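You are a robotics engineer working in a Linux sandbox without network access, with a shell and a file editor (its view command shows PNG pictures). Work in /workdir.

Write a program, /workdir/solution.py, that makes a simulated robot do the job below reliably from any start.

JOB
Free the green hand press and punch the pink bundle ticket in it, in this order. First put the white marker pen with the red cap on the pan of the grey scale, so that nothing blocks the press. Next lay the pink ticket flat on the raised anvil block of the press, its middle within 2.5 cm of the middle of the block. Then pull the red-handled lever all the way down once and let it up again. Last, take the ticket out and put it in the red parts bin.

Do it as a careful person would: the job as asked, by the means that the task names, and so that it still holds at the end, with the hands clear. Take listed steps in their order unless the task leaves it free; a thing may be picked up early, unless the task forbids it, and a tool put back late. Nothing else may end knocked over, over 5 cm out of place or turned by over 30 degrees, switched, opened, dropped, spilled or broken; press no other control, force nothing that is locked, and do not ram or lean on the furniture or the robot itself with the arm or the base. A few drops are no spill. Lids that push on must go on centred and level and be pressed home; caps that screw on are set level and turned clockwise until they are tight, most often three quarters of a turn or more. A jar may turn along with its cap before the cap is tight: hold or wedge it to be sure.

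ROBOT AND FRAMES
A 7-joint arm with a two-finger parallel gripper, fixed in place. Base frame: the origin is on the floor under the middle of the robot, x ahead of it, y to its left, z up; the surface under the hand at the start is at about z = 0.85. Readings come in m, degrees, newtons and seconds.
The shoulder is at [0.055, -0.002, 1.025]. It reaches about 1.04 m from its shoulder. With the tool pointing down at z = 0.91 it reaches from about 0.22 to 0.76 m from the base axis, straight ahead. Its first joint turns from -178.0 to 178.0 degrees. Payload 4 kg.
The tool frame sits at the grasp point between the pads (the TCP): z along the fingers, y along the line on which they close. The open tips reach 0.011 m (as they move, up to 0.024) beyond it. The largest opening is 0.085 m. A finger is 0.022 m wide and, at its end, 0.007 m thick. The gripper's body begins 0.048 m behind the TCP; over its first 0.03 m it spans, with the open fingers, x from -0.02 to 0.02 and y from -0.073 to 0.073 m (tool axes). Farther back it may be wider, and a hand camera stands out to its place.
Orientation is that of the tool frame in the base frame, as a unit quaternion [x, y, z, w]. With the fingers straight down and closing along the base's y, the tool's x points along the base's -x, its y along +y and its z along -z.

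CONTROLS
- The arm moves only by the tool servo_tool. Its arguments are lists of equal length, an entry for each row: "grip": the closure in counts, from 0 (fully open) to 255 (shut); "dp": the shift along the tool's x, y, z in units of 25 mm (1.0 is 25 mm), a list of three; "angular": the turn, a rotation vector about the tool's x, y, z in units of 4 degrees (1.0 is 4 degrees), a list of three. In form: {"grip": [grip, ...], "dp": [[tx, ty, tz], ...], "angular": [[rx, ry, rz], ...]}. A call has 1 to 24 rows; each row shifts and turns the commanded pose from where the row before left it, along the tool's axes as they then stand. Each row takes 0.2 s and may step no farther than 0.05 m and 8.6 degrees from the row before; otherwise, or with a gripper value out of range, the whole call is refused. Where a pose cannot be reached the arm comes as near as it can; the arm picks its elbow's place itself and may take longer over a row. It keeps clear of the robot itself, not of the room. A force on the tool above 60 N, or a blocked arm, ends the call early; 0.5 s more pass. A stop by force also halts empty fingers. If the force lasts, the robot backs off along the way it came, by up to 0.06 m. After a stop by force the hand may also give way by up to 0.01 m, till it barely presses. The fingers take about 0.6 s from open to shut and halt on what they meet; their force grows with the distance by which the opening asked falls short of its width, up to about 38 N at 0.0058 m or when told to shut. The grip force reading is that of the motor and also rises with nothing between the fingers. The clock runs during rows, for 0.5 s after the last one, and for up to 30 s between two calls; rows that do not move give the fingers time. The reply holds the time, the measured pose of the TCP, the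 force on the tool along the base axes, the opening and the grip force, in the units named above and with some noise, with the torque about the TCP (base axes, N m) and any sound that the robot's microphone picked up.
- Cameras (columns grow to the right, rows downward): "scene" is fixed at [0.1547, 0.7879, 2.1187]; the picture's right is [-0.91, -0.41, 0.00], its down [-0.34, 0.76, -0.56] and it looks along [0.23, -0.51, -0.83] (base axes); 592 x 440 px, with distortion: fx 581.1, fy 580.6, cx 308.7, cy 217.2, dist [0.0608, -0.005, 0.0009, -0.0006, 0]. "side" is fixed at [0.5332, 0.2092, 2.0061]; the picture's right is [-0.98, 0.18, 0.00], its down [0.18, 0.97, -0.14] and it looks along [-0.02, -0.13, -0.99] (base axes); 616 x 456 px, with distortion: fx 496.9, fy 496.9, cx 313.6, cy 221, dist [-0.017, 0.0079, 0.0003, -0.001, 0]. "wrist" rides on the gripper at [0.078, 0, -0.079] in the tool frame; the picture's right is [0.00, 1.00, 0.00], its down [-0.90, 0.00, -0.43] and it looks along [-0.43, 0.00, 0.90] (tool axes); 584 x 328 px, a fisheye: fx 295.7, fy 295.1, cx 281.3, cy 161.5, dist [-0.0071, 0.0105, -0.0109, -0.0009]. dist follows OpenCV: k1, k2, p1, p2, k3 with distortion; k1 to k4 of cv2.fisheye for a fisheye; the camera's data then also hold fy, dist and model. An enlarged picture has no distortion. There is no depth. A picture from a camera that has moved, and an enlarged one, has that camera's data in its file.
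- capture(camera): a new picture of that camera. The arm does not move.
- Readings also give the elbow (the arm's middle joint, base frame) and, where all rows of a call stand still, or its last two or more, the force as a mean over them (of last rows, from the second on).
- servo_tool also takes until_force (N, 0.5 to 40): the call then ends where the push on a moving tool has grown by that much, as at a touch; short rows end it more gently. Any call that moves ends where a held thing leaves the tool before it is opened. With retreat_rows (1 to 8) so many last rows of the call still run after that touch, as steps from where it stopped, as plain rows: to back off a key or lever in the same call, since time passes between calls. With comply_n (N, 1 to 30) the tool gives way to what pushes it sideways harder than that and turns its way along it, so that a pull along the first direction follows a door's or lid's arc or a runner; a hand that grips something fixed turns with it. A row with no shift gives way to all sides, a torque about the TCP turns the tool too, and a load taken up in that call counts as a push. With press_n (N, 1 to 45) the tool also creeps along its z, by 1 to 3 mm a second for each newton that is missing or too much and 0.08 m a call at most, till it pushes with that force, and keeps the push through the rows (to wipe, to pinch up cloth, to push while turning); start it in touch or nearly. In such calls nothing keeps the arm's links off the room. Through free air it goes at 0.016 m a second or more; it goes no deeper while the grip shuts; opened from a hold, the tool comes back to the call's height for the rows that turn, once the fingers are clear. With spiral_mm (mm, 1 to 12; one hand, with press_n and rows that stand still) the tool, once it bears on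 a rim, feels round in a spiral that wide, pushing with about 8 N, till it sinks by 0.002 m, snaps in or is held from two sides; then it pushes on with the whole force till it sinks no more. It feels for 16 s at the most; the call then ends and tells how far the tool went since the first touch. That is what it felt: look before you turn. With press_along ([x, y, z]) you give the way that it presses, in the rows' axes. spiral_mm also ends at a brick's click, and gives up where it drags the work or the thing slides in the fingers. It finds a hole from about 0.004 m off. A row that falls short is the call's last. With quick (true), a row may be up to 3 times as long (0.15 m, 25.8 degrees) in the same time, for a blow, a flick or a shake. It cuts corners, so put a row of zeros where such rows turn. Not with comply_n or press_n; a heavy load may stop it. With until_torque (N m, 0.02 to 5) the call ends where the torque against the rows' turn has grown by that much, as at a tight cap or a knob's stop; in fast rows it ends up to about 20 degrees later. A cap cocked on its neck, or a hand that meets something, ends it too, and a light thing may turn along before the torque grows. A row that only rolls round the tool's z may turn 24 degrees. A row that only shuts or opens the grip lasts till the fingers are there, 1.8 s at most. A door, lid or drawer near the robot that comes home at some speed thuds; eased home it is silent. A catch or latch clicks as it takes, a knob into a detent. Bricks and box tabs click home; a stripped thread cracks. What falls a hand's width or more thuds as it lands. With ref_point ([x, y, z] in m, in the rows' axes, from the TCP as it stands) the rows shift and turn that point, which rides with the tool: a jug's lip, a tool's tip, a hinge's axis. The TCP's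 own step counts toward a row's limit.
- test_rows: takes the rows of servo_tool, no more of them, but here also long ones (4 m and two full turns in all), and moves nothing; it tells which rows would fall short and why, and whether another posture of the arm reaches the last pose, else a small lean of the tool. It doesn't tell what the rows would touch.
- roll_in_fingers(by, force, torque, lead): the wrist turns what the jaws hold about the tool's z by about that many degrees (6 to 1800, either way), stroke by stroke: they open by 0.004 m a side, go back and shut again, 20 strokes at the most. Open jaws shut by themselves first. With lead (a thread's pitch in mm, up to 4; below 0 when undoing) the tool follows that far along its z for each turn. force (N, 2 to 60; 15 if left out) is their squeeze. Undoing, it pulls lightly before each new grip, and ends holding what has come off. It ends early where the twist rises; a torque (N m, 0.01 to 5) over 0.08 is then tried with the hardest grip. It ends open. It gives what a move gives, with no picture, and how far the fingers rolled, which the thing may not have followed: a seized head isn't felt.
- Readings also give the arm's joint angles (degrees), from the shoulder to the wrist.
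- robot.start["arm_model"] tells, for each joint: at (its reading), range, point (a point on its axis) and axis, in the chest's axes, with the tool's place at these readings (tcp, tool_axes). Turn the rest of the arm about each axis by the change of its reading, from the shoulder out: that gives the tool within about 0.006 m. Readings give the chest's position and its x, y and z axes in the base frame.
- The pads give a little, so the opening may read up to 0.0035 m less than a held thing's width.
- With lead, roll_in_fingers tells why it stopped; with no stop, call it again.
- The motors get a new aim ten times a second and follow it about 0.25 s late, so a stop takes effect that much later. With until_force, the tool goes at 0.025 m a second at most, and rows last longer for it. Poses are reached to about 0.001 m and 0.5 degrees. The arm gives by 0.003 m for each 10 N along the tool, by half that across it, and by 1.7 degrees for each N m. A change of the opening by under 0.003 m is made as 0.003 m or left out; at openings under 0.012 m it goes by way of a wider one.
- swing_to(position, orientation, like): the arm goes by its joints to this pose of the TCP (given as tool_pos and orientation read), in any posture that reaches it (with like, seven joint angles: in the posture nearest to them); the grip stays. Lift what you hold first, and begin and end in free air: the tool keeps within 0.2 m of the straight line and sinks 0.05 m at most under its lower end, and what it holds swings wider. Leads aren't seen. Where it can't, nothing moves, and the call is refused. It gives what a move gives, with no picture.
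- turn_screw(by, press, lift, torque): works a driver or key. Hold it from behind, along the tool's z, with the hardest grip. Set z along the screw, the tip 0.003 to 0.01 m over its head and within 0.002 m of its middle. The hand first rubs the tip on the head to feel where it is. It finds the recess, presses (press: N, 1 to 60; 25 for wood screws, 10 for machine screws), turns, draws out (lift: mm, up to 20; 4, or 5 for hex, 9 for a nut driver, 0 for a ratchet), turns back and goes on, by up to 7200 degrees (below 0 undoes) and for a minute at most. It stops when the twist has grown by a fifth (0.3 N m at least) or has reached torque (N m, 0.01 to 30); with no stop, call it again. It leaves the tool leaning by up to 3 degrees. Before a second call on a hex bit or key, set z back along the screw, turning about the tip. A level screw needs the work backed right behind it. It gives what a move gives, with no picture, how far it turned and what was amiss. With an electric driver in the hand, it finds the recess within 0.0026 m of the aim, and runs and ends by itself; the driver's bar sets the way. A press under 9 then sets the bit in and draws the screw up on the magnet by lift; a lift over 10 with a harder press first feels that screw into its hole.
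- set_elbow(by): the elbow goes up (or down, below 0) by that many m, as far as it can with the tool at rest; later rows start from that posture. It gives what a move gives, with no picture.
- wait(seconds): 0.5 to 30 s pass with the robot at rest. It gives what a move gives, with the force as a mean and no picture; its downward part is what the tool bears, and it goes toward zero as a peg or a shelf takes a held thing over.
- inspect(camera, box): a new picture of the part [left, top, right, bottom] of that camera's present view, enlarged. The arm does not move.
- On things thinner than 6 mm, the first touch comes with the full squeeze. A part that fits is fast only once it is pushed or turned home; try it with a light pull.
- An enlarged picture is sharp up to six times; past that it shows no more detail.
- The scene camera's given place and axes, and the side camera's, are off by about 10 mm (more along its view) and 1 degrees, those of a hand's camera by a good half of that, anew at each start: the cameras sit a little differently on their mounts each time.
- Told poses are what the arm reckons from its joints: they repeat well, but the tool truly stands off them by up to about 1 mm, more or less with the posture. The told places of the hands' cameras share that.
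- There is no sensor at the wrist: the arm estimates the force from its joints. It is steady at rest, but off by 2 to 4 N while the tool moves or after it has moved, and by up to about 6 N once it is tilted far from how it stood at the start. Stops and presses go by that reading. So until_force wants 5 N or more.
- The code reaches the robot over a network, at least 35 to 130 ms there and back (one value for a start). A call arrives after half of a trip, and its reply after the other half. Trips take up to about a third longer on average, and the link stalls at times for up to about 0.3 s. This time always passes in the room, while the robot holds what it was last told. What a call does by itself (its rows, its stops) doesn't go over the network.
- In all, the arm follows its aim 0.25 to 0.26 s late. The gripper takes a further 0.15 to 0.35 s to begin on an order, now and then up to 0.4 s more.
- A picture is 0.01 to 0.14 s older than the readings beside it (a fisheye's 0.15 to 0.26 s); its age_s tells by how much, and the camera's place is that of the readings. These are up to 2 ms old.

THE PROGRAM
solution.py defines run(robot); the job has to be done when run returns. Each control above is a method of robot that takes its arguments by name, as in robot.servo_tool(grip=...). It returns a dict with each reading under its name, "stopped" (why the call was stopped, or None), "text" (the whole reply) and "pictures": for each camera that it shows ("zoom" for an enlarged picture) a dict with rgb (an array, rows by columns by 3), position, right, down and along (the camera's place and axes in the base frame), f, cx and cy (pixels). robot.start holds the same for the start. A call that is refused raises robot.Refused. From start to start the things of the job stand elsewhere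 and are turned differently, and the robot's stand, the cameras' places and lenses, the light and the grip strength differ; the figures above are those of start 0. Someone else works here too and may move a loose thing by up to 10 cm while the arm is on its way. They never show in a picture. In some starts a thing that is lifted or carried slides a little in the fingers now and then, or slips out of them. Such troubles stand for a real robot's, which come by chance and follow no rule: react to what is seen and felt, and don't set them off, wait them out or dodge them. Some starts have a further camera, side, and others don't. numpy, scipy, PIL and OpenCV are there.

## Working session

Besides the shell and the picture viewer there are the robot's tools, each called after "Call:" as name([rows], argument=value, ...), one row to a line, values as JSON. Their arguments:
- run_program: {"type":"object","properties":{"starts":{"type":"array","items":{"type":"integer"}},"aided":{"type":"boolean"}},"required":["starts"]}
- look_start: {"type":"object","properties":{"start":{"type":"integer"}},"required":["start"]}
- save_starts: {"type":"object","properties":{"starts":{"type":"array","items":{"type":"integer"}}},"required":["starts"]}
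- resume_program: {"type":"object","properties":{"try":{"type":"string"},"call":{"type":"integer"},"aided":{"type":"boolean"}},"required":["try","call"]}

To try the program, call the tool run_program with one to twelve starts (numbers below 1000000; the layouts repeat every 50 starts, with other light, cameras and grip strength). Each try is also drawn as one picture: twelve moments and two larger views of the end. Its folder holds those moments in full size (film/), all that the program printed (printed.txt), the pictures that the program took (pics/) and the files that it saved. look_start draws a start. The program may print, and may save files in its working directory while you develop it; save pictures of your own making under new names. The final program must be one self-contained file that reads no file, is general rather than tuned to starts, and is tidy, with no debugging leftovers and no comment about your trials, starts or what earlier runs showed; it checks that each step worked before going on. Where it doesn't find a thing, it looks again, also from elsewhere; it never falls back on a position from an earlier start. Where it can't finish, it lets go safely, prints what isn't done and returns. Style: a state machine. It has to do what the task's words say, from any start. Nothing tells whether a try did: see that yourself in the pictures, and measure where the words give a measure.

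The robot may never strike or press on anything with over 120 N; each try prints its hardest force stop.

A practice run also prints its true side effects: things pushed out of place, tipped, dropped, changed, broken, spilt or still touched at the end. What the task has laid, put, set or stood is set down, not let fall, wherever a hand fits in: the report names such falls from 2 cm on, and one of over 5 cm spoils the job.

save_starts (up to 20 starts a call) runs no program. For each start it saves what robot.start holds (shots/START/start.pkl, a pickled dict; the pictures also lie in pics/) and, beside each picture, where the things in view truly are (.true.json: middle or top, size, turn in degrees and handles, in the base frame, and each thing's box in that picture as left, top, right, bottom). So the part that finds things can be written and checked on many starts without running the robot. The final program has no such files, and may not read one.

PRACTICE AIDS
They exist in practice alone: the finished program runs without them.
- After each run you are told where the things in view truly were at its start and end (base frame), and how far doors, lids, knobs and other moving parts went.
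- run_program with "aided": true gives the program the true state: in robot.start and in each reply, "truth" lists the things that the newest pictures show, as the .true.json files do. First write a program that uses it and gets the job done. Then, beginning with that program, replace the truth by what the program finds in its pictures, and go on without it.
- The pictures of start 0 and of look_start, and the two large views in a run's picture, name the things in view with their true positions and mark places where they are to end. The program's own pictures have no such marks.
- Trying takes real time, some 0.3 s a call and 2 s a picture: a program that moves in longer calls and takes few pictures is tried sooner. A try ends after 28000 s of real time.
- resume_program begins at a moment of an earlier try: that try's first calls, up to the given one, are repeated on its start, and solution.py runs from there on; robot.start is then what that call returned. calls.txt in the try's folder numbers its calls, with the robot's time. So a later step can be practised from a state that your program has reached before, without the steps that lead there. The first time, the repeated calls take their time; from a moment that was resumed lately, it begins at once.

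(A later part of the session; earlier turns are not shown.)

View /tmp/v.png

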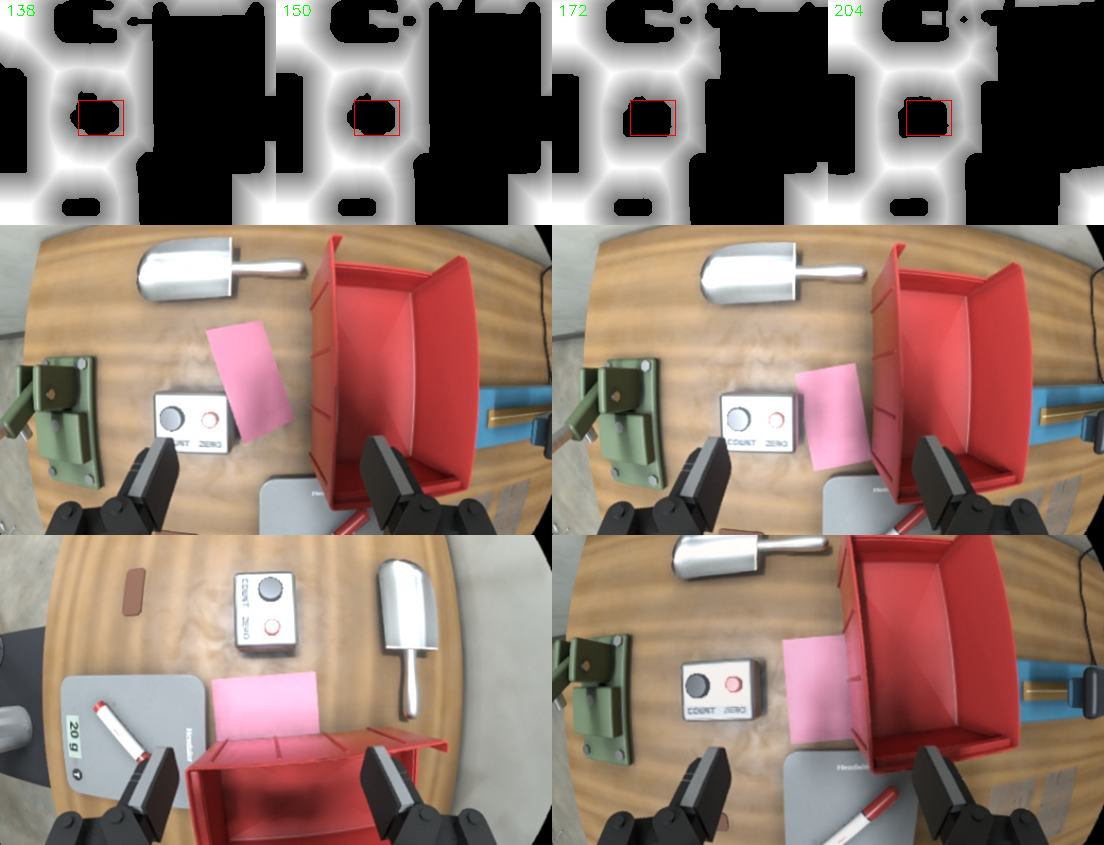

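```bash
cd /workdir; wc -l src/*; cat src/10_base.py src/20_arm.py
```

```text
  132 src/10_base.py
  313 src/20_arm.py
  416 src/30_sight.py
  114 src/40_slide.py
  651 src/50_job.py
 1626 total
"""Frees the hand press, punches the bundle ticket in it and puts the ticket in the bin.

Poses are 4x4 matrices in the robot's base frame, lengths are in metres and angles in degrees.
The press frame has its origin on the bench under the die, x toward the back of the press,
y to its left and z up.
"""
from collections import Counter, namedtuple
from enum import Enum, auto
from itertools import product

import cv2
import numpy as np
from scipy import ndimage
from scipy.spatial import ConvexHull
from scipy.spatial.transform import Rotation

BENCH_Z, LOW_CLUTTER, TALL_CLUTTER = 0.85, 0.06, 0.21
FULL_OPENING = 0.085
X, Y, Z = np.eye(3)

# Shapes of the things, each in its own frame; a block is (lowest corner, highest corner).
PRESS_BASE = (-0.095, -0.05, 0.0), (0.095, 0.05, 0.016)
PRESS_ANVIL = (-0.051, -0.045, 0.0), (0.019, 0.045, 0.040)
PRESS_CHEEKS = [((0.022, y - 0.006, 0.0), (0.078, y + 0.006, 0.096)) for y in (-0.021, 0.021)]
PRESS_BOLTS = [((-0.084, y - 0.007, 0.0), (-0.07, y + 0.007, 0.026)) for y in (-0.038, 0.038)]
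ANVIL_TOP = PRESS_ANVIL[1][2]
ANVIL_MIDDLE = np.mean(PRESS_ANVIL, axis=0)[:2]

LEVER_PIVOT = np.array([0.045, 0.0, 0.075])
LEVER_REST, LEVER_TRAVEL, LEVER_LENGTH, LEVER_GRIP = 67.6, 55.0, 0.28, 0.245

PEN_HALF, PEN_RADIUS = 0.0675, 0.009
PEN_CAP, PEN_BODY, PEN_PLUG = (((a, -0.008, 0.0), (b, 0.008, 0.0)) for a, b in (
    (-PEN_HALF, -0.022), (-0.018, 0.058), (0.06, PEN_HALF)))

TICKET_HALF, TICKET_THICKNESS = np.array([0.038, 0.0635]), 0.002
TICKET_BLOCK = (*-TICKET_HALF, -TICKET_THICKNESS / 2), (*TICKET_HALF, TICKET_THICKNESS / 2)

SCALE_TOP = (-0.1075, -0.0825, 0.009), (0.1075, 0.0825, 0.018)
SCALE_DISPLAY = (-0.1, -0.03, 0.0), (-0.072, 0.03, 0.018)
SCALE_KEY = (-0.096, -0.065, 0.0), (-0.076, -0.045, 0.03)
PAN_MIDDLE, PAN_HALF = np.array([0.018, 0.0, 0.018]), 0.07

BIN_HALF, BIN_HEIGHT, BIN_FRONT, BIN_FLOOR = np.array([0.1175, 0.075]), 0.125, 0.073, 0.004
BIN_BOTTOM, BIN_BLOCK = (((*-BIN_HALF, 0.0), (*BIN_HALF, z)) for z in (BIN_FLOOR, BIN_HEIGHT))


class Trouble(Exception):
    """A step did not work out."""


# ---------------------------------------------------------------- geometry

def unit(vector):
    vector = np.asarray(vector, float)
    return vector / np.linalg.norm(vector, axis=-1, keepdims=True)


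def shift(*offset):
    matrix = np.eye(4)
    matrix[:3, 3] = np.ravel(offset)
    return matrix


def turn(axis, degrees):
    matrix = np.eye(4)
    matrix[:3, :3] = Rotation.from_rotvec(np.multiply(axis, degrees), degrees=True).as_matrix()
    return matrix


def frame(position, z, x):
    """The pose at `position` with this z axis and an x axis as near to `x` as can be."""
    z = unit(z)
    x = unit(x - z * np.dot(x, z))
    matrix = shift(position)
    matrix[:3, :3] = np.column_stack([x, np.cross(z, x), z])
    return matrix


def level(x, y, yaw, z=BENCH_Z):
    return shift(x, y, z) @ turn(Z, yaw)


def yaw_of(pose):
    return np.degrees(np.arctan2(pose[1, 0], pose[0, 0]))


def tilt_of(pose):
    return np.degrees(np.arccos(np.clip(pose[2, 2], -1, 1)))


def wrap(angle, period=180.0):
    return (angle + period / 2) % period - period / 2


def inv(pose):
    return np.linalg.inv(pose)


def carry(pose, points):
    return np.asarray(points, float) @ np.swapaxes(pose[..., :3, :3], -1, -2) + (
        pose[:3, 3] if pose.ndim == 2 else pose[..., None, :3, 3])


def gap(a, b):
    """Distance and angle between two poses."""
    angle = Rotation.from_matrix(a[:3, :3].T @ b[:3, :3]).magnitude()
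    return np.linalg.norm(a[:3, 3] - b[:3, 3]), np.degrees(angle)


def blend(a, b, share):
    spin = Rotation.from_matrix(a[:3, :3].T @ b[:3, :3]).as_rotvec(degrees=True)
    pose = a @ turn(spin, share)
    pose[:3, 3] += share * (b[:3, 3] - a[:3, 3])
    return pose


def subdivide(poses, step, degrees):
    """Poses along the given ones, the first left out, none too far from the one before."""
    fine = []
    for a, b in zip(poses, poses[1:]):
        distance, angle = gap(a, b)
        count = max(1, int(np.ceil(max(distance / step, angle / degrees))))
        fine += [blend(a, b, (i + 1) / count) for i in range(count)]
    return fine


def lever_pose(pulled):
    """Frame of the lever in the press frame: origin on the pivot, x along the lever."""
    return shift(LEVER_PIVOT) @ turn(Y, LEVER_REST - pulled - 180)


# ---------------------------------------------------------------- the arm and the room round it

def fingertip(opening):
    """How far the fingertips reach beyond the TCP."""
    return np.sqrt(0.057 ** 2 - (opening / 2 - 0.005) ** 2) - 0.0325


def finger_balls(opening):
    """Balls (x, y, z, radius in the tool frame) that cover the two fingers."""
    bend = np.radians(46 * (1 - opening / FULL_OPENING))
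    knuckle = np.array([0.0216 + 0.0315 * np.cos(bend) + 0.0038 * np.sin(bend),
                        0.0315 * np.sin(bend) - 0.0038 * np.cos(bend) - 0.0836])
    tip, half = fingertip(opening), opening / 2
    joint = np.array([half + 0.016, tip - 0.046])
    balls = [(x, half + 0.004, tip - 0.004, 0.004) for x in (-0.007, 0.007)]
    balls += [(x, half + 0.005, tip - 0.02, 0.005) for x in (-0.007, 0.007)]
    balls += [(0, *place, 0.018) for place in (joint, knuckle, (joint + knuckle) / 2)]
    return np.vstack([balls, np.multiply(balls, (1, -1, 1, 1))])


WRIST_BALLS = np.array([
    (0, 0, -0.085, 0.04), (0, 0, -0.125, 0.04), (0, 0, -0.17, 0.045), (0, 0, -0.22, 0.046),
    (0, 0, -0.27, 0.05), (0, 0, -0.31, 0.06), (0.084, 0, -0.091, 0.022), (0.06, 0, -0.115, 0.012),
    (0.066, -0.025, -0.158, 0.024), (0.066, 0.025, -0.158, 0.024), (-0.052, 0, -0.125, 0.03)])


def hand_balls(opening):
    return np.vstack([finger_balls(opening), WRIST_BALLS])


class Room:
    """Blocks that the robot has to keep off."""

    def __init__(self, blocks):
        self.blocks = [(inv(pose @ shift(np.mean(block, axis=0))), np.ptp(block, axis=0) / 2)
                       for pose, block in blocks]

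    def clearance(self, centres, radii):
        """Least free distance of each set of balls."""
        least = np.inf
        for into, half in self.blocks:
            beyond = np.abs(carry(into, centres)) - half
            distance = (np.linalg.norm(np.maximum(beyond, 0), axis=-1)
                        + np.minimum(beyond.max(axis=-1), 0))
            least = np.minimum(least, (distance - radii).min(axis=-1))
        return least

    def hand_clearance(self, tools, balls):
        return self.clearance(carry(np.asarray(tools), balls[:, :3]), balls[:, 3])


class Kinematics:
    """The arm's chain; every method takes many postures at once."""

    def __init__(self, start):
        model, chest = start["arm_model"], shift(start["chest position"])
        chest[:3, :3] = np.transpose(start["chest axes"])
        self.zero, self.limits = np.array(model["at"]), np.array(model["range"])
        self.points = carry(chest, model["point"])
        self.axes = unit(model["axis"] @ chest[:3, :3].T)
        self.tool = chest @ frame(model["tcp"], model["tool_axes"][2], model["tool_axes"][0])

    def forward(self, joints):
        """Tool poses, and a point on and the direction of each joint's axis."""
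        angles = np.radians(joints - self.zero)
        link = np.tile(np.eye(4), (len(joints), 1, 1))
        points, axes = [], []
        for angle, point, axis in zip(angles.T, self.points, self.axes):
            points.append(link[:, :3, :3] @ point + link[:, :3, 3])
            axes.append(link[:, :3, :3] @ axis)
            step = np.tile(np.eye(4), (len(joints), 1, 1))
            step[:, :3, :3] = Rotation.from_rotvec(np.outer(angle, axis)).as_matrix()
            step[:, :3, 3] = point - step[:, :3, :3] @ point
            link = link @ step
        return link @ self.tool, np.stack(points, 1), np.stack(axes, 1)

    def solve(self, goals, joints, rounds, centring=0.0):
        """Postures near `joints` that reach the goals, and by how much each one misses."""
        middle, half = self.limits.mean(axis=1), np.ptp(self.limits, axis=1) / 2
        for left in range(rounds, 0, -1):
            tools, points, axes = self.forward(joints)
            spin = Rotation.from_matrix(goals[:, :3, :3] @ tools[:, :3, :3].swapaxes(1, 2))
            error = np.hstack([goals[:, :3, 3] - tools[:, :3, 3], 0.3 * spin.as_rotvec()])
            slopes = np.dstack([np.cross(axes, tools[:, None, :3, 3] - points), 0.3 * axes])
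            jacobian = slopes.swapaxes(1, 2)
            inverse = slopes @ np.linalg.inv(jacobian @ slopes + 2e-4 * np.eye(6))
            wish = -centring * (left > 6) * ((joints - middle) / half)[..., None] ** 5
            change = (wish + inverse @ (error[..., None] - jacobian @ wish))[..., 0]
            change *= 0.4 / np.maximum(0.4, np.abs(change).max(axis=1, keepdims=True))
            joints = np.clip(joints + np.degrees(change), *self.limits.T)
        return joints, np.linalg.norm(error, axis=1)

    def margin(self, joints):
        return np.minimum(joints - self.limits[:, 0], self.limits[:, 1] - joints).min(axis=-1)

    def clearance(self, joints, room, balls=None):
        """Free distance of the upper arm and forearm, and of the hand if its balls are given."""
        tools, points, _ = self.forward(joints)
        shares = np.linspace(0.25, 1, 4)[:, None]
        links = [points[:, None, a] + shares * (points[:, None, b] - points[:, None, a])
                 for a, b in ((1, 3), (3, 5))]
        least = room.clearance(np.hstack(links), 0.06)
        return least if balls is None else np.minimum(least, room.hand_clearance(tools, balls))


class Unreachable(Trouble):
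    """The arm cannot get there."""


class Arm:
    """Moves the hand: short ways in rows, long ways by swings along a checked route."""

    def __init__(self, robot):
        self.robot = robot
        self.chain = Kinematics(robot.start)
        self.shoulder = self.chain.points[1]
        self.random = np.random.default_rng(0)
        self.reading = robot.start
        self.aim = self.pose
        self.opening = min(self.width, FULL_OPENING)
        self.load = None

    @property
    def pose(self):
        pose = shift(self.reading["tool_pos"])
        pose[:3, :3] = Rotation.from_quat(self.reading["orientation"]).as_matrix()
        return pose

    @property
    def joints(self):
        return np.array(self.reading["joint angles"], float)

    @property
    def force(self):
        return np.array(self.reading["wrist_force"], float)

    @property
    def width(self):
        return self.reading["grip_width"]

    def balls(self):
        hand = hand_balls(np.clip(self.width, 0, FULL_OPENING))
        return hand if self.load is None else np.vstack([hand, self.load])

    def _servo(self, poses, openings, **options):
        """Sends one row for each pose; tells whether the rows were cut short."""
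        counts = [round(255 * max(0, 1 - opening / FULL_OPENING)) for opening in openings]
        for first in range(0, len(poses), 24):
            part = poses[first:first + 24]
            steps = [inv(a) @ b for a, b in zip([self.aim] + part, part)]
            self.reading = self.robot.servo_tool(
                grip=counts[first:first + 24],
                dp=[(s[:3, 3] / 0.025).tolist() for s in steps],
                angular=[(Rotation.from_matrix(s[:3, :3]).as_rotvec(degrees=True) / 4).tolist()
                         for s in steps], **options)
            self.aim = self.pose if self.reading["stopped"] else part[-1]
            if self.reading["stopped"]:
                self._mind_load()
                return True
        return False

    def _mind_load(self):
        if self.load is not None and "left the tool" in (self.reading["stopped"] or ""):
            self.load = None
            raise Trouble("what the hand held slipped out of the fingers")

    def follow(self, poses, step=0.03, degrees=7.0, settle=0, **options):
        """Goes along the poses in rows; tells whether something stopped it."""
        rows = [self.aim] * settle + subdivide([self.aim, *poses], step, degrees)
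        return self._servo(rows, [self.opening] * len(rows), **options)

    def move(self, pose, step=0.03, slack=0.004):
        """Goes straight through free air, and makes sure that it gets there."""
        for _ in range(3):
            stopped = self.follow([pose], step)
            distance, angle = gap(self.pose, pose)
            if not stopped and distance < 0.0015 and angle < 1:
                return
            self.aim = self.pose
            if np.linalg.norm(self.force) > 25:
                break
        if distance > slack or angle > 500 * slack:
            raise Trouble("the hand did not get where it was sent")

    def touch(self, pose, force=5.0):
        """Creeps toward the pose; tells whether it met something."""
        return self.follow([pose], step=0.003, until_force=force)

    def grip(self, opening, rows=2):
        """Sets the opening, evenly over that many rows."""
        openings = np.linspace(self.opening, opening, rows + 1)[1:] if rows > 2 else [opening] * 2
        self.opening = opening
        self._servo([self.aim] * len(openings), list(openings))

    def choose(self, routines, room, balls, preferences=0.0, enough=0.02):
        """Picks the best of several hand paths (lists of poses); gives its index and first posture.

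        A path is good if the hand and arm stay clear, and the joints off their limits.
        """
        paths = [np.array([r[0]] + subdivide(r, 0.03, 10)) for r in routines]
        free = np.array([room.hand_clearance(path, balls).min() for path in paths])
        merit = 3 * np.minimum(free, enough) / enough + preferences
        best = [i for i in np.argsort(-merit)[:24] if free[i] > -0.003]
        if not best:
            raise Unreachable("there is no room for the hand")
        seeds = max(20, 300 // len(best))
        owner = np.repeat(best, seeds)
        goals = np.array([paths[i][0] for i in owner])
        joints = self.random.uniform((-30, 10, -50, 50, -130, -90, -150),
                                     (30, 70, 50, 120, 130, 110, 150), (len(owner), 7))
        wrists = carry(goals, [(0, 0, -0.31)])[:, 0]
        joints[:, 0] += np.degrees(np.arctan2(wrists[:, 1], wrists[:, 0]))
        joints[::seeds] = self.joints
        first, miss = self.chain.solve(goals, joints, 32, centring=0.4)
        joints, margin, clear = first, np.inf, np.inf
        for share in np.linspace(0, 1, 9):
            goals = np.array([paths[i][round(share * (len(paths[i]) - 1))] for i in owner])
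            joints, error = self.chain.solve(goals, joints, 4)
            miss = np.maximum(miss, error)
            margin = np.minimum(margin, self.chain.margin(joints))
            clear = np.minimum(clear, self.chain.clearance(joints, room))
        score = (merit[owner] + 2 * np.sqrt(np.minimum(margin, 25) / 25)
                 + 2 * np.minimum(clear, 0.05) / 0.05
                 - np.abs(first - self.joints).max(axis=1) / 250
                 - np.abs(first[:, 2]) / 150 - np.abs(first[:, 4]) / 250)
        score[(miss > 0.001) | (margin < 3) | (clear < 0)] = -np.inf
        pick = np.argmax(score)
        if np.isinf(score[pick]):
            raise Unreachable("the arm does not reach there")
        return owner[pick], first[pick]

    def _route(self, goal, room):
        """Postures to swing through so that the arm keeps clear on its way to `goal`."""
        start, balls = self.joints, self.balls()
        ends = self.chain.clearance(np.array([start, goal]), room, balls) - 0.003

        def passable(a, b, need_a, need_b):
            shares = np.linspace(0, 1, 25)
            ways = a[:, None] + shares[:, None] * (b - a)[:, None]
            turned = shares * np.abs(b - a).max(axis=1, keepdims=True)
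            need = np.minimum(need_a + 0.0007 * turned, need_b + 0.0007 * turned[:, ::-1])
            free = self.chain.clearance(ways.reshape(-1, 7), room, balls).reshape(need.shape)
            return (free >= np.minimum(need, 0.045)).all(axis=1)

        if passable(start[None], goal[None], *ends)[0]:
            return [goal]
        for spread in (0, 12, 20, 30, 45):
            vias = start + self.random.uniform(0, 1, (400, 1)) * (goal - start)
            if spread:
                vias += self.random.normal(0, spread, vias.shape)
                vias[:, 1] -= spread / 2
            else:
                raised = self.chain.forward(vias)[0]
                raised[:, :3, 3] += self.random.uniform((-0.1, -0.1, 0), (0.1, 0.1, 0.2), (400, 3))
                vias = self.chain.solve(raised, vias, 5)[0]
            vias = vias[(self.chain.margin(vias) > 10)
                        & (self.chain.clearance(vias, room, balls) > 0.06)]
            detour = np.linalg.norm(vias - start, axis=1) + np.linalg.norm(vias - goal, axis=1)
            vias = vias[np.argsort(detour)[:120]]
            if not len(vias):
                continue
            outward = passable(np.tile(start, (len(vias), 1)), vias, ends[0], 1)
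            onward = passable(vias, np.tile(goal, (len(vias), 1)), 1, ends[1])
            if (outward & onward).any():
                return [vias[outward & onward][0], goal]
            pairs = np.array([(a, b) for a in vias[outward][:8] for b in vias[onward][:8]])
            if len(pairs):
                linked = pairs[passable(pairs[:, 0], pairs[:, 1], 1, 1)]
                if len(linked):
                    return [*linked[0], goal]
        raise Unreachable("there is no clear way there")

    def travel(self, goal, room):
        """Swings to a posture. Where the arm refuses, rows take it a bit of the way."""
        for _ in range(6):
            for via in self._route(goal, room):
                if not self._swing_toward(via):
                    count = int(np.abs(via - self.joints).max() // 5) + 2
                    way = np.linspace(self.joints, via, count)[1:6]
                    if self.follow(list(self.chain.forward(way)[0])):
                        raise Trouble("the arm was stopped: " + self.reading["stopped"])
                    break
            distance, angle = gap(self.pose, self.chain.forward(goal[None])[0][0])
            if distance < 0.012 and angle < 3:
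                return
        raise Unreachable("the arm would not swing there")

    def _swing_toward(self, goal):
        """Goes straight on in the joints, by swings of a length that the arm accepts."""
        start, done = self.joints, 0.0
        piece = 1 / (np.abs(goal - start).max() // 50 + 1)
        while done < 0.999:
            shares = dict.fromkeys(min(done + size * piece, 1) for size in (1, 0.7, 1.4, 0.4, 0.2))
            done = next((s for s in shares if self._swing(start + s * (goal - start))), None)
            if done is None:
                return False
        return True

    def _swing(self, joints):
        pose = self.chain.forward(joints[None])[0][0]
        try:
            self.reading = self.robot.swing_to(
                position=pose[:3, 3].tolist(), like=joints.tolist(),
                orientation=Rotation.from_matrix(pose[:3, :3]).as_quat().tolist())
        except self.robot.Refused:
            return False
        self.aim = self.pose
        self._mind_load()
        if self.reading["stopped"]:
            raise Trouble("the arm was stopped: " + self.reading["stopped"])
        return True
```

```bash
cd /workdir; cat src/30_sight.py
```

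```text
# ---------------------------------------------------------------- pictures

def ramp(value, no, yes):
    """Runs from -1 at `no` to 1 at `yes`."""
    return np.clip(2 * (value - no) / (yes - no) - 1, -1, 1)


def all_of(*scores):
    return np.minimum.reduce(scores)


class Picture:
    """A picture as colour scores (1 for yes, -1 for no, NaN where hidden), with its camera."""

    def __init__(self, data, camera, casts, hiding_balls=()):
        """`casts` gathers the camera's colour cast, as the bench's wood shows it each time."""
        self.camera = camera
        self.fisheye = data.get("model") == "fisheye"
        self.focal = np.array([data["f"], data.get("fy", data["f"])])
        self.centre = np.array([data["cx"], data["cy"]])
        self.distortion = np.array(data.get("dist", np.zeros(5)))
        rgb = cv2.GaussianBlur(np.float32(data["rgb"]), (0, 0), 0.7)
        logs = np.log(rgb + 8)
        blue = logs[..., 2] - logs[..., 1]
        warm = logs[..., 0] - logs[..., 1] + 0.42 * blue  # on wood, alike in shade and glare
        lit = (np.abs(warm - 0.1) < 0.15) & (rgb[..., 0] > 60)
        yellowest = np.percentile(blue[lit], 3) if lit.mean() > 0.2 else 0
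        if yellowest < -0.2:
            sample = warm[lit & (blue < yellowest + 0.08)]
            casts.append((np.median(sample) - 0.085, 0.8 * (yellowest + 0.38)))
        cast = np.float32(np.median(casts or [(0, 0)], axis=0))
        burnt = rgb[..., 0] > 248
        burnt_wood = np.clip(-10 * blue, 0, 1)
        warm, blue = warm - cast[0], blue - cast[1]
        wood = all_of(ramp(np.abs(warm - 0.085), 0.11, 0.03), ramp(blue, 0.06, -0.04))
        pink = all_of(ramp(warm, 0.0, 0.08), ramp(blue - 0.2 * np.minimum(warm, 0.3), -0.07, 0.07))
        self.scores = {
            "green": all_of(ramp(warm, 0.02, -0.18), ramp(blue, 0.14, 0.02)),
            "grey": all_of(ramp(np.abs(warm + 0.02), 0.1, 0.02), ramp(blue, -0.2, -0.05)),
            "red": all_of(ramp(warm, 0.15, 0.55), ramp(blue, 0.14, 0.04)),
            "pink": np.maximum(pink, 0.6 * ramp(rgb[..., ::2].min(axis=2), 225, 250) - 0.4),
            "wood": np.where(burnt & (warm < 0.085), burnt_wood, wood)}
        hidden = np.uint8(rgb.max(axis=2) < 5)
        for *centre, radius in hiding_balls:
            size = self.focal[0] * (radius + 0.004) / np.linalg.norm(centre - camera[:3, 3])
            pixel = self.project(np.array(centre))
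            if np.abs(pixel).max() < 2000:
                cv2.circle(hidden, np.round(pixel).astype(int).tolist(), int(1.1 * size), 1, -1)
        for score in self.scores.values():
            score[hidden > 0] = np.nan

    def project(self, points, camera=None):
        x, y, z = np.moveaxis(carry(inv(self.camera if camera is None else camera), points), -1, 0)
        k = self.distortion
        if self.fisheye:
            radius = np.hypot(x, y) + 1e-9
            angle = np.arctan2(radius, z)
            bend = np.polyval([*k[::-1], 1], np.minimum(angle, 1.3) ** 2)
            plane = np.stack([x, y], -1) * (angle * bend / radius)[..., None]
        else:
            x, y = x / np.maximum(z, 1e-3), y / np.maximum(z, 1e-3)
            square = np.minimum(x * x + y * y, 1)
            bend = np.polyval([k[4], k[1], k[0], 1], square) + 2 * (k[2] * y + k[3] * x)
            plane = np.stack([x * bend + k[3] * square, y * bend + k[2] * square], -1)
        return plane * self.focal + self.centre

    def sample(self, colour, pixels):
        """The colour's score at a two-dimensional array of pixels."""
        return cv2.remap(self.scores[colour], np.float32(np.clip(pixels, -9, 9999)), None,
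                         cv2.INTER_LINEAR, borderValue=np.nan)


# ---------------------------------------------------------------- finding things by their shapes

def corners(block, rounding=0.0):
    """Corner points of a block whose upright edges may be rounded."""
    low, high = np.array(block)
    arc = np.radians(np.linspace(0, 90, 5 if rounding else 1))
    inset = rounding * (1 - np.column_stack([np.cos(arc), np.sin(arc)]))
    ring = np.vstack([(low + high)[:2] / 2 + sign * ((high - low)[:2] / 2 - inset)
                      for sign in product((-1, 1), (-1, 1))])
    return np.array([(*point, z) for point in ring for z in (low[2], high[2])])


def pebble(block, radius):
    """Points at the corners of a block all of whose edges are rounded."""
    low, high = np.array(block)
    ball = unit([d for d in product((-1, 0, 1), repeat=3) if any(d)])
    return (corners((low + radius, high - radius))[:, None] + radius * ball).reshape(-1, 3)


def rod(block, radius):
    """Points round the two ends of a cylinder that is as long in x as the block."""
    return np.array([(x, radius * np.cos(a), radius * np.sin(a))
                     for x, *_ in block for a in np.radians(range(0, 360, 20))])


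def patch(block, margin=0.0):
    """Points spread over a block's top or, with a margin, over a band that wide round it."""
    (x0, y0, _), (x1, y1, z) = block
    x, y = np.meshgrid(np.arange(x0 - margin + 0.001, x1 + margin, 0.002),
                       np.arange(y0 - margin + 0.001, y1 + margin, 0.002))
    keep = ((x0 < x) & (x < x1) & (y0 < y) & (y < y1)) != (margin > 0)
    return np.column_stack([x[keep], y[keep], np.full(keep.sum(), z)])


# How far x, y, z and the turns about them may be off a first guess.
LEVEL = 0.03, 0.03, 0, 0, 0, 10
ANY_WAY = 0.03, 0.03, 0.02, 15, 15, 10
MOUNT_PLAY = 0.004, 0.004, 0.008, 0.45, 0.45, 0.45

# The shares are those of the outline that can show, and of that part which lies on an edge.
Fit = namedtuple("Fit", "pose shown matched correction")


class Shape:
    """How a thing looks: the convex parts that have its colour, and coloured level patches.

    A patch is (colour, weight, points); a weight under zero means that the colour is absent.
    The patches look alike after a turn by `period`. The thing is sought in each of its `rests`:
    these are poses over a spot on the bench, each with the least score that its patches need.
    """

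    def __init__(self, name, colour, parts, patches, cell, least_match, period=360,
                 rests=((np.eye(4), 0.3),), freedom=LEVEL):
        self.name, self.colour, self.parts, self.patches = name, colour, parts, patches
        self.cell, self.least_match, self.period = cell, least_match, period
        self.rests, self.freedom = rests, freedom

    def find(self, pictures, around, radius):
        """The fit of the thing within `radius` of a point, or None if it is not there."""
        fits = []
        for rest, least_score in self.rests:
            spot, score = self.search(pictures, around, radius, rest)
            if score > least_score:
                fits += [self.fit(pictures, spot @ turn(Z, yaw) @ rest, self.freedom, 4 * self.cell)
                         for yaw in range(0, 360, self.period)]
            if any(fit.matched > 0.9 and self.convinces(fit) for fit in fits):
                break
        return max(filter(self.convinces, fits), key=lambda fit: fit.matched, default=None)

    def lying(self, pictures, pose, tilt, height):
        """The pose fitted anew as level, if it is within that tilt and height of a level rest."""
        for rest, _ in self.rests:
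            guess = level(*pose[:2, 3], yaw_of(pose)) @ rest
            if tilt_of(rest) < 1 and tilt_of(pose) < tilt and gap(guess, pose)[0] < height:
                return self.fit(pictures, guess, LEVEL).pose
        return None

    def convinces(self, fit):
        return fit.shown > 0.3 and fit.matched > self.least_match

    def search(self, pictures, around, radius, rest):
        """The level pose on the bench near a point that suits the patches best, and its score."""
        pad = int(max(np.hypot(*points.T[:2]).max() for *_, points in self.patches) / self.cell) + 2
        reach = int(radius / self.cell) + pad
        cells = np.moveaxis(np.indices((2 * reach + 1,) * 2) - reach, 0, -1)
        grid = (*around[:2], BENCH_Z) + self.cell * np.dstack([cells, 0 * cells[..., 0]])
        layers = []
        for colour, _, points in self.patches:
            height = carry(rest, points)[:, 2].mean()
            seen = [p.sample(colour, p.project(grid + height * Z)) for p in pictures]
            layers.append(np.nansum(seen, axis=0) / len(pictures))
        within = np.hypot(*cells.T) <= reach - pad
        edges = (np.arange(-pad, pad + 2) - 0.5) * self.cell
        pose, score = None, -np.inf
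        for yaw in np.arange(0, self.period, 7.5):
            total = 0
            for layer, (_, weight, points) in zip(layers, self.patches):
                turned = carry(turn(Z, yaw) @ rest, points)
                kernel = np.histogram2d(*turned.T[:2], [edges, edges])[0]
                total += cv2.filter2D(layer, -1, kernel * weight / len(points))
            total = np.where(within, total, -np.inf)
            if total.max() > score:
                place = grid[np.unravel_index(total.argmax(), total.shape)]
                pose, score = shift(place) @ turn(Z, yaw), total.max()
        return pose, score

    def outline(self, pose, eye):
        """Points of the silhouette as seen from above, and its direction at each of them."""
        def flatten(points):
            rays = carry(pose, points) - eye
            return rays[:, :2] / np.maximum(-rays[:, 2:], 0.01)

        hulls = [ConvexHull(flatten(part)) for part in self.parts]
        points, directions = [], []
        for part, hull in zip(self.parts, hulls):
            ring = part[hull.vertices]
            for a, b in zip(ring, np.roll(ring, -1, axis=0)):
                count = max(1, round(np.linalg.norm(b - a) / self.cell))
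                points.append(a + np.outer(np.arange(count) + 0.5, b - a) / count)
                directions.append(np.tile(unit(b - a), (count, 1)))
        points, directions = np.vstack(points), np.vstack(directions)
        flat = np.column_stack([flatten(points), np.ones(len(points))])
        outer = np.all([(flat @ hull.equations.T).max(axis=1) > -1e-6 for hull in hulls], axis=0)
        return points[outer], directions[outer]

    def edges(self, picture, camera, pose, reach):
        """Pairs points of the outline with colour edges up to `reach` metres beside them.

        Gives the points, the outline's normals, where the edges are, and how many of how many
        points can show.
        """
        points, directions = self.outline(pose, camera[:3, 3])
        pixels = picture.project(carry(pose, points), camera)
        tangents = picture.project(carry(pose, points + 1e-4 * directions), camera) - pixels
        normals = unit(tangents[:, ::-1] * (-1, 1))
        span = max(3.0, reach * picture.focal[0] / np.linalg.norm(pose[:3, 3] - camera[:3, 3]))
        steps = np.arange(-span - 2, span + 2.1, 0.25)
        profiles = picture.sample(self.colour, pixels[:, None] + steps[:, None] * normals[:, None])
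        drops = -10 * ndimage.gaussian_filter1d(profiles, 4, axis=1, order=1, truncate=2.5)
        shown = np.isfinite(drops[:, len(steps) // 2])
        drops = np.nan_to_num(drops)
        best = np.argmax(drops * (1 - 0.3 * (steps / span) ** 2), axis=1)
        found = shown & (drops[np.arange(len(best)), best] > 0.5) & (np.abs(steps[best]) < span)
        targets = pixels + steps[best, None] * normals
        return points[found], normals[found], targets[found], shown.sum(), len(points)

    def fit(self, pictures, guess, freedom, reach=0.015, camera_freedom=np.zeros(6)):
        """Moves the guess till its outline lies on the pictures' edges.

        With a camera freedom the pictures' cameras are corrected too, all alike. Blur makes a
        coloured area look a little larger or smaller; that swell is fitted as well.
        """
        spread = np.array([*freedom, *camera_freedom, 1.0])
        free = spread > 0

        def unpack(scaled):
            values = np.zeros(len(spread))
            values[free] = scaled * spread[free]
            moved = shift(values[:3]) @ guess @ turn(values[3:6], 1)
            return moved, shift(values[6:9]) @ turn(values[9:12], 1), values[12]

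        def misses(scaled, pairings):
            pose, correction, swell = unpack(scaled)
            return np.concatenate([
                np.sum((picture.project(carry(pose, points), picture.camera @ correction)
                        - targets) * normals, axis=1) + swell
                for picture, (points, normals, targets, *_) in zip(pictures, pairings)])

        scaled = np.zeros(free.sum())
        for share, tolerance in ((1, 3), (0.6, 2), (0.3, 1), (0.15, 0.7), (0.15, 0.7)):
            pose, correction, _ = unpack(scaled)
            pairings = [self.edges(p, p.camera @ correction, pose, share * reach) for p in pictures]
            for _ in range(3):
                now = misses(scaled, pairings)
                slopes = np.column_stack([(misses(scaled + 1e-3 * step, pairings) - now) / 1e-3
                                          for step in np.eye(len(scaled))])
                weighted = slopes.T / (tolerance ** 2 + now ** 2) / 4
                scaled -= np.linalg.solve(weighted @ slopes + np.eye(len(scaled)),
                                          weighted @ now + scaled)
        pose, correction, _ = unpack(scaled)
        shown, total = np.sum([pairing[3:] for pairing in pairings], axis=0)
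        matched = np.sum(np.abs(misses(scaled, pairings)) < 1.5)
        return Fit(pose, shown / total, matched / max(shown, 1), correction)


def bin_walls():
    """The bin's side walls, back wall and low front wall."""
    (x, y), z, t = BIN_HALF, BIN_HEIGHT, BIN_FLOOR
    return [((-x, -y, 0), (x, t - y, z)), ((-x, y - t, 0), (x, y, z)),
            ((-x, -y, 0), (t - x, y, z)), ((x - t, -y, 0), (x, y, BIN_FRONT))]


ON_BENCH, ON_ANVIL = (shift((z + TICKET_THICKNESS / 2) * Z) for z in (0, ANVIL_TOP))
LEANING = [shift(half * np.sin(np.radians(tilt)) * Z) @ turn(axis, tilt)
           for half, axis in zip(TICKET_HALF, (Y, X)) for tilt in (30, 55)]
WEDGED = shift((ANVIL_TOP + 0.017) * Z) @ turn(Y, -13)
PRESS = Shape(
    "press", "green", [pebble(block, 0.004) for block in (PRESS_BASE, PRESS_ANVIL, *PRESS_CHEEKS)],
    [("green", 1, patch(PRESS_BASE)), ("green", -0.5, patch(PRESS_BASE, 0.015))],
    cell=0.005, least_match=0.45, period=180)
SCALE = Shape(
    "scale", "grey", [corners(SCALE_TOP, 0.0135)],
    [("grey", 0.6, patch(SCALE_TOP)), ("grey", -0.6, patch(SCALE_TOP, 0.015)),
     ("green", 0.3, patch(SCALE_DISPLAY))],
    cell=0.006, least_match=0.6)
BIN = Shape(
    "bin", "red", [corners(block) for block in (BIN_BOTTOM, *bin_walls())],
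    [("red", 0.4, patch(BIN_BOTTOM)), ("red", 0.8, patch(BIN_BLOCK)),
     ("red", -0.2, patch(BIN_BLOCK, 0.02))],
    cell=0.008, least_match=0.6, period=180)
TICKET = Shape(
    "ticket", "pink", [corners(TICKET_BLOCK)],
    [("pink", 1, patch(TICKET_BLOCK)), ("pink", -0.5, patch(TICKET_BLOCK, 0.012))],
    cell=0.004, least_match=0.5, period=180, freedom=ANY_WAY,
    rests=[(ON_BENCH, 0.4), (ON_ANVIL, 0.4), *((rest, 0.75) for rest in LEANING)])
PEN = Shape(
    "pen", "red", [rod(PEN_CAP, 0.009), rod(PEN_PLUG, 0.008)],
    [("red", 0.4, patch(PEN_CAP)), ("grey", 0.4, patch(PEN_BODY)), ("red", 0.3, patch(PEN_PLUG)),
     ("red", -0.2, patch(PEN_CAP, 0.008)), ("red", -0.2, patch(PEN_PLUG, 0.008))],
    cell=0.003, least_match=0.4, freedom=(0.02, 0.02, 0.02, 0, 15, 10),
    rests=[(shift((PAN_MIDDLE[2] + PEN_RADIUS) * Z), 0.3), (shift(PEN_RADIUS * Z), 0.3),
           (WEDGED, 0.3)])


class Eyes:
    """Takes pictures, and keeps what is known of the cameras."""

    def __init__(self, robot, arm):
        self.robot, self.arm = robot, arm
        pictures = robot.start["pictures"]
        self.fixed = sorted(set(pictures) - {"wrist"})
        self.mount = inv(arm.pose) @ self.camera_of(pictures["wrist"])
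        self.correction = np.eye(4)
        self.casts = {name: [] for name in pictures}

    @staticmethod
    def camera_of(data):
        return frame(data["position"], data["along"], data["right"])

    def take(self, name="wrist"):
        data = self.robot.capture(camera=name)["pictures"][name]
        camera, balls = self.camera_of(data), self.arm.balls()
        if name != "wrist":
            return Picture(data, camera, self.casts[name])
        balls = np.delete(balls, np.s_[len(finger_balls(0)):len(hand_balls(0))], axis=0)
        return Picture(data, camera @ self.correction, self.casts[name],
                       np.column_stack([carry(self.arm.pose, balls[:, :3]), balls[:, 3]]))

    def calibrate(self, pictures, press):
        """Fits the press and the way the hand's camera sits to pictures from several sides."""
        fit = PRESS.fit(pictures, press, LEVEL, 0.015, MOUNT_PLAY)
        if not PRESS.convinces(fit):
            raise Trouble("the pictures of the press do not agree")
        self.correction = self.correction @ fit.correction
        for picture in pictures:
            picture.camera = picture.camera @ fit.correction
        return fit.pose


# ---------------------------------------------------------------- the bench top

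class Bench:
    """Map of the bench in the press frame: its edges, and where it is bare."""

    CELL, LOW, HIGH = 0.002, np.array([-0.5, -0.9]), np.array([0.4, 0.35])

    def __init__(self, press, pictures):
        xs, ys = (np.arange(a, b, self.CELL) for a, b in zip(self.LOW, self.HIGH))
        self.cells = np.dstack(np.meshgrid(xs, ys, 0.0, indexing="ij"))
        self.press, self.points = press, carry(press, self.cells)
        self.bare = np.zeros(self.cells.shape[:2])
        wood = np.nansum([self._note(picture) for picture in pictures], axis=0)
        leftward = wood[(-0.28 < xs) & (xs < -0.07)].sum(axis=0) * (ys > 0)
        forward = wood[:, (-0.25 < ys) & (ys < 0.05)].sum(axis=1) * (xs < -0.1)
        self.left = ys[np.cumsum(leftward).argmax()] + self.CELL / 2
        self.front = xs[np.cumsum(forward).argmin()] + self.CELL / 2
        if not (0.06 < self.left < 0.3 and -0.48 < self.front < -0.2):
            raise Trouble("the bench's edges do not show")
        self.free = None
        self.update()

    def _note(self, picture):
        """Lets a picture vote on each cell; steep views and new ones count most."""
        pixels = picture.project(self.points)
        wood, grey, pink = (picture.sample(colour, pixels) for colour in ("wood", "grey", "pink"))
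        steepness = unit(picture.camera[:3, 3] - self.points)[..., 2]
        weight = np.clip((steepness - 0.55) / 0.45, 0, 1) ** 2
        ticket = (weight > 0) & ndimage.binary_dilation(pink > 0, iterations=2)
        wood[ticket | (weight == 0)] = np.nan
        vote = weight * (wood - 0.3 - np.maximum(grey, 0))
        self.bare = np.where(np.isnan(vote), self.bare + 1e-4 * ticket,
                             (1 - 0.2 * weight) * self.bare + vote)
        return wood

    def update(self, picture=None, ticket=None):
        """Takes in a further picture, and that nothing else stands where the ticket lies."""
        if picture:
            self._note(picture)
        if ticket is not None:
            self.bare[self._under(ticket, TICKET_BLOCK, 0.004)] = 1
        taken = (self.bare <= 0) & (self.inside(self.cells) > 0.008)
        taken = ndimage.binary_opening(taken, iterations=2) | self._under(self.press, PRESS_BASE)
        taken |= ndimage.binary_closing(taken, np.ones((3, 3)), iterations=7)
        self.free = self.CELL * (ndimage.distance_transform_edt(~taken)
                                 - ndimage.distance_transform_edt(taken) - 1)

    def _under(self, pose, block, margin=0.0):
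        beyond = np.abs(carry(inv(pose), self.points) - np.mean(block, axis=0))
        return (beyond < np.ptp(block, axis=0) / 2 + margin)[..., :2].all(axis=-1)

    def heights(self, known):
        """A map of heights: those of the known blocks, and a safe guess for other things."""
        heights = LOW_CLUTTER * (self.free < 0)
        for margin, merge in ((0.012, np.minimum), (0, np.maximum)):
            for pose, block in known:
                cells = self._under(pose, block, margin)
                heights[cells] = merge(heights[cells], block[1][2])
        return heights

    def read(self, chart, points, order=0):
        """A map's values at points of the press frame."""
        cells = np.moveaxis((points[..., None, :2] - self.LOW) / self.CELL, -1, 0)
        return ndimage.map_coordinates(chart, cells, order=order, mode="nearest")[..., 0]

    def distance(self, points):
        """Distance from the nearest thing that stands on the bench."""
        return self.read(self.free, points, order=1)

    def clearance(self, places):
        """Free distance round the ticket's outline at each place (x, y, yaw)."""
        cos, sin = np.cos(np.radians(places[..., 2])), np.sin(np.radians(places[..., 2]))
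        outline = [(x, y) for x in (-1, 1) for y in np.linspace(-1, 1, 13)]
        outline += [(x, y) for y in (-1, 0, 1) for x in np.linspace(-0.75, 0.75, 7)]
        least = np.inf
        for x, y in outline * TICKET_HALF:
            offset = np.stack([cos * x - sin * y, sin * x + cos * y], axis=-1)
            least = np.minimum(least, self.distance(places[..., :2] + offset))
        return least

    def inside(self, places):
        """Distance inward from the bench's left or front edge."""
        return np.minimum(self.left - places[..., 1], places[..., 0] - self.front)
```

```bash
cd /workdir; cat src/40_slide.py
```

```text
# ---------------------------------------------------------------- sliding the ticket

# The hand can stand upright within this reach of the shoulder, and this far from the lever's tip.
UPRIGHT_REACH, LEVER_BERTH = 0.62, 0.115
LEVER_TIP = carry(lever_pose(0), LEVER_LENGTH * X)
TICKET_GYRATION = np.sqrt(np.sum(TICKET_HALF ** 2) / 3)


class SlidePlan:
    """Ways to slide the ticket round obstacles; a place is (x, y, yaw) in the press frame."""

    CELL = np.array([0.005, 0.005, 7.5])
    MOVES = [(x, y, 0) for x in (-1, 0, 1) for y in (-1, 0, 1) if x or y] + [(0, 0, -1), (0, 0, 1)]

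    def __init__(self, bench, start, goal, shoulder):
        self.bench, self.goal = bench, np.array(goal)
        low = np.minimum(start, goal)[:2] - 0.16
        high = np.maximum(start, goal)[:2] + 0.16
        below = np.ceil((self.goal[:2] - low) / self.CELL[:2]).astype(int)
        self.origin = self.goal - self.CELL * (*below, 0)
        self.shape = (*np.ceil((high - self.origin[:2]) / self.CELL[:2]).astype(int), 24)
        places = self.origin + self.CELL * np.moveaxis(np.indices(self.shape), 0, -1)
        self.free = bench.clearance(places)
        toll = (1 + (0.015 / (np.maximum(self.free, 0) + 0.003)) ** 2
                + 4e4 * np.maximum(-self.free, 0) + 300 * (bench.inside(places) < 0.012))
        toll[[0, -1]] = toll[:, [0, -1]] = np.inf
        reach, berth = (np.linalg.norm(places[..., :2] - point[:2], axis=-1)
                        for point in (shoulder, LEVER_TIP))
        leaning = (reach > UPRIGHT_REACH + 0.03) | (berth < LEVER_BERTH - 0.015)
        self.tolls = {move: toll * (3 + 60 * leaning if move[2] else np.hypot(*move[:2]))
                      for move in self.MOVES}
        cost = np.full(self.shape, np.inf)
        cost[below[0], below[1], 0] = 0
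        self.cost = self.spread(cost, self.tolls)

    @staticmethod
    def spread(cost, tolls):
        """Lowers the cost of each place to that of its cheapest way on."""
        before = None
        while not np.array_equal(before, cost):
            before = cost
            for move, toll in tolls.items():
                cost = np.minimum(cost, np.roll(cost, np.negative(move), (0, 1, 2)) + toll)
        return cost

    def covers(self, place):
        cell = (place - self.origin)[:2] / self.CELL[:2]
        return np.all((cell > 8) & (cell < np.array(self.shape[:2]) - 9))

    def cell_of(self, place):
        return np.round((place - self.origin) / self.CELL).astype(int)

    def path(self, place):
        """Places from this one to the goal."""
        cell = self.cell_of(place)
        places = [place]
        while self.cost[tuple(cell % self.shape)] > 0:
            cell = cell + min(self.MOVES, key=lambda move: (
                self.tolls[move][tuple(cell % self.shape)]
                + self.cost[tuple((cell + move) % self.shape)]))
            places.append(self.origin + self.CELL * cell)
        if len(places) == 1:
            places.append(self.origin + self.CELL * cell)
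        return np.array(places)

    def next_stop(self, place):
        """The farthest place on the path that one straight, slipping drag can safely aim for."""
        path = self.path(place)
        narrowest = np.minimum.accumulate(self.bench.clearance(path))
        shares = np.linspace(0.1, 1, 10)
        for index in range(len(path) - 1, 2, -1):
            change = path[index] - place
            distance, angle = np.hypot(*change[:2]), abs(change[2])
            if angle > 24 or distance > (0.05 if angle > 4 else 0.13):
                continue
            free = self.bench.clearance(place + shares[:, None] * change)
            stray = shares * (0.15 * distance + 0.0004 * angle)
            if free.min() > min(narrowest[index], 0.015) - 0.002 and np.all(free > stray - 0.002):
                return path[index]
        return path[min(2, len(path) - 1)]

    def pushes(self, ticket, heights):
        """Pushes on the edge of a ticket that lies on something, which bring it toward the goal.

        Each is (gain, where the fingertips begin, where they end); all is in the press frame.
        """
        bench, place = self.bench, np.array([*ticket[:2, 3], yaw_of(ticket)])
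        floors = ndimage.grey_dilation(heights, footprint=np.hypot(*np.ogrid[-7:8, -7:8]) < 7.5)
        sides = [(side, along) for side in (X, -X, Y, -Y) for along in np.linspace(-1, 1, 9)]
        rim = carry(ticket, [(side + along * np.cross(Z, side)) * (*TICKET_HALF, 0)
                             for side, along in sides])
        outward = unit([ticket[:3, :3] @ side * (1, 1, 0) for side, _ in sides])
        across = np.cross(Z, rim - ticket[:3, 3])
        steppable = np.maximum(bench.read(heights, rim), rim[:, 2]) + 0.004
        shares = np.linspace(0, 1, 12)[:, None]
        toll = np.where((self.free < 0) & np.isfinite(self.cost), 40, np.inf)
        cost = self.spread(self.cost, {move: toll * np.linalg.norm(move) for move in self.MOVES})
        for i, slant, stroke in product(range(len(rim)), (-25, 0, 25), (0.015, 0.03, 0.05, 0.08)):
            heading = turn(Z, slant)[:3, :3] @ -outward[i]
            spin = stroke * across[i] @ heading / (TICKET_GYRATION ** 2 + across[i] @ across[i])
            slide = stroke * heading - spin * across[i]
            after, moves = place + (*slide[:2], np.degrees(spin)), slide + spin * across
            if abs(sides[i][1]) == 1 or abs(spin) > 0.6 or bench.inside(after) < 0.03:
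                continue
            start, end = rim[i] + 0.021 * outward[i], rim[i] + (stroke - 0.01) * heading
            floor = bench.read(floors, start + shares * (end - start))
            ahead = bench.read(heights, rim + shares[..., None] * moves)
            blocked = (np.sum(moves * outward, axis=1) > 0) & (ahead > steppable)
            if floor.max() == floor[0] < max(rim[i, 2], 0) + 0.005 and not blocked.any():
                start[2] = end[2] = max(floor[0] - 0.003, rim[i, 2] - 0.03)
                now, then = (cost[tuple(self.cell_of(p) % self.shape)] for p in (place, after))
                yield now - then, start, end
```

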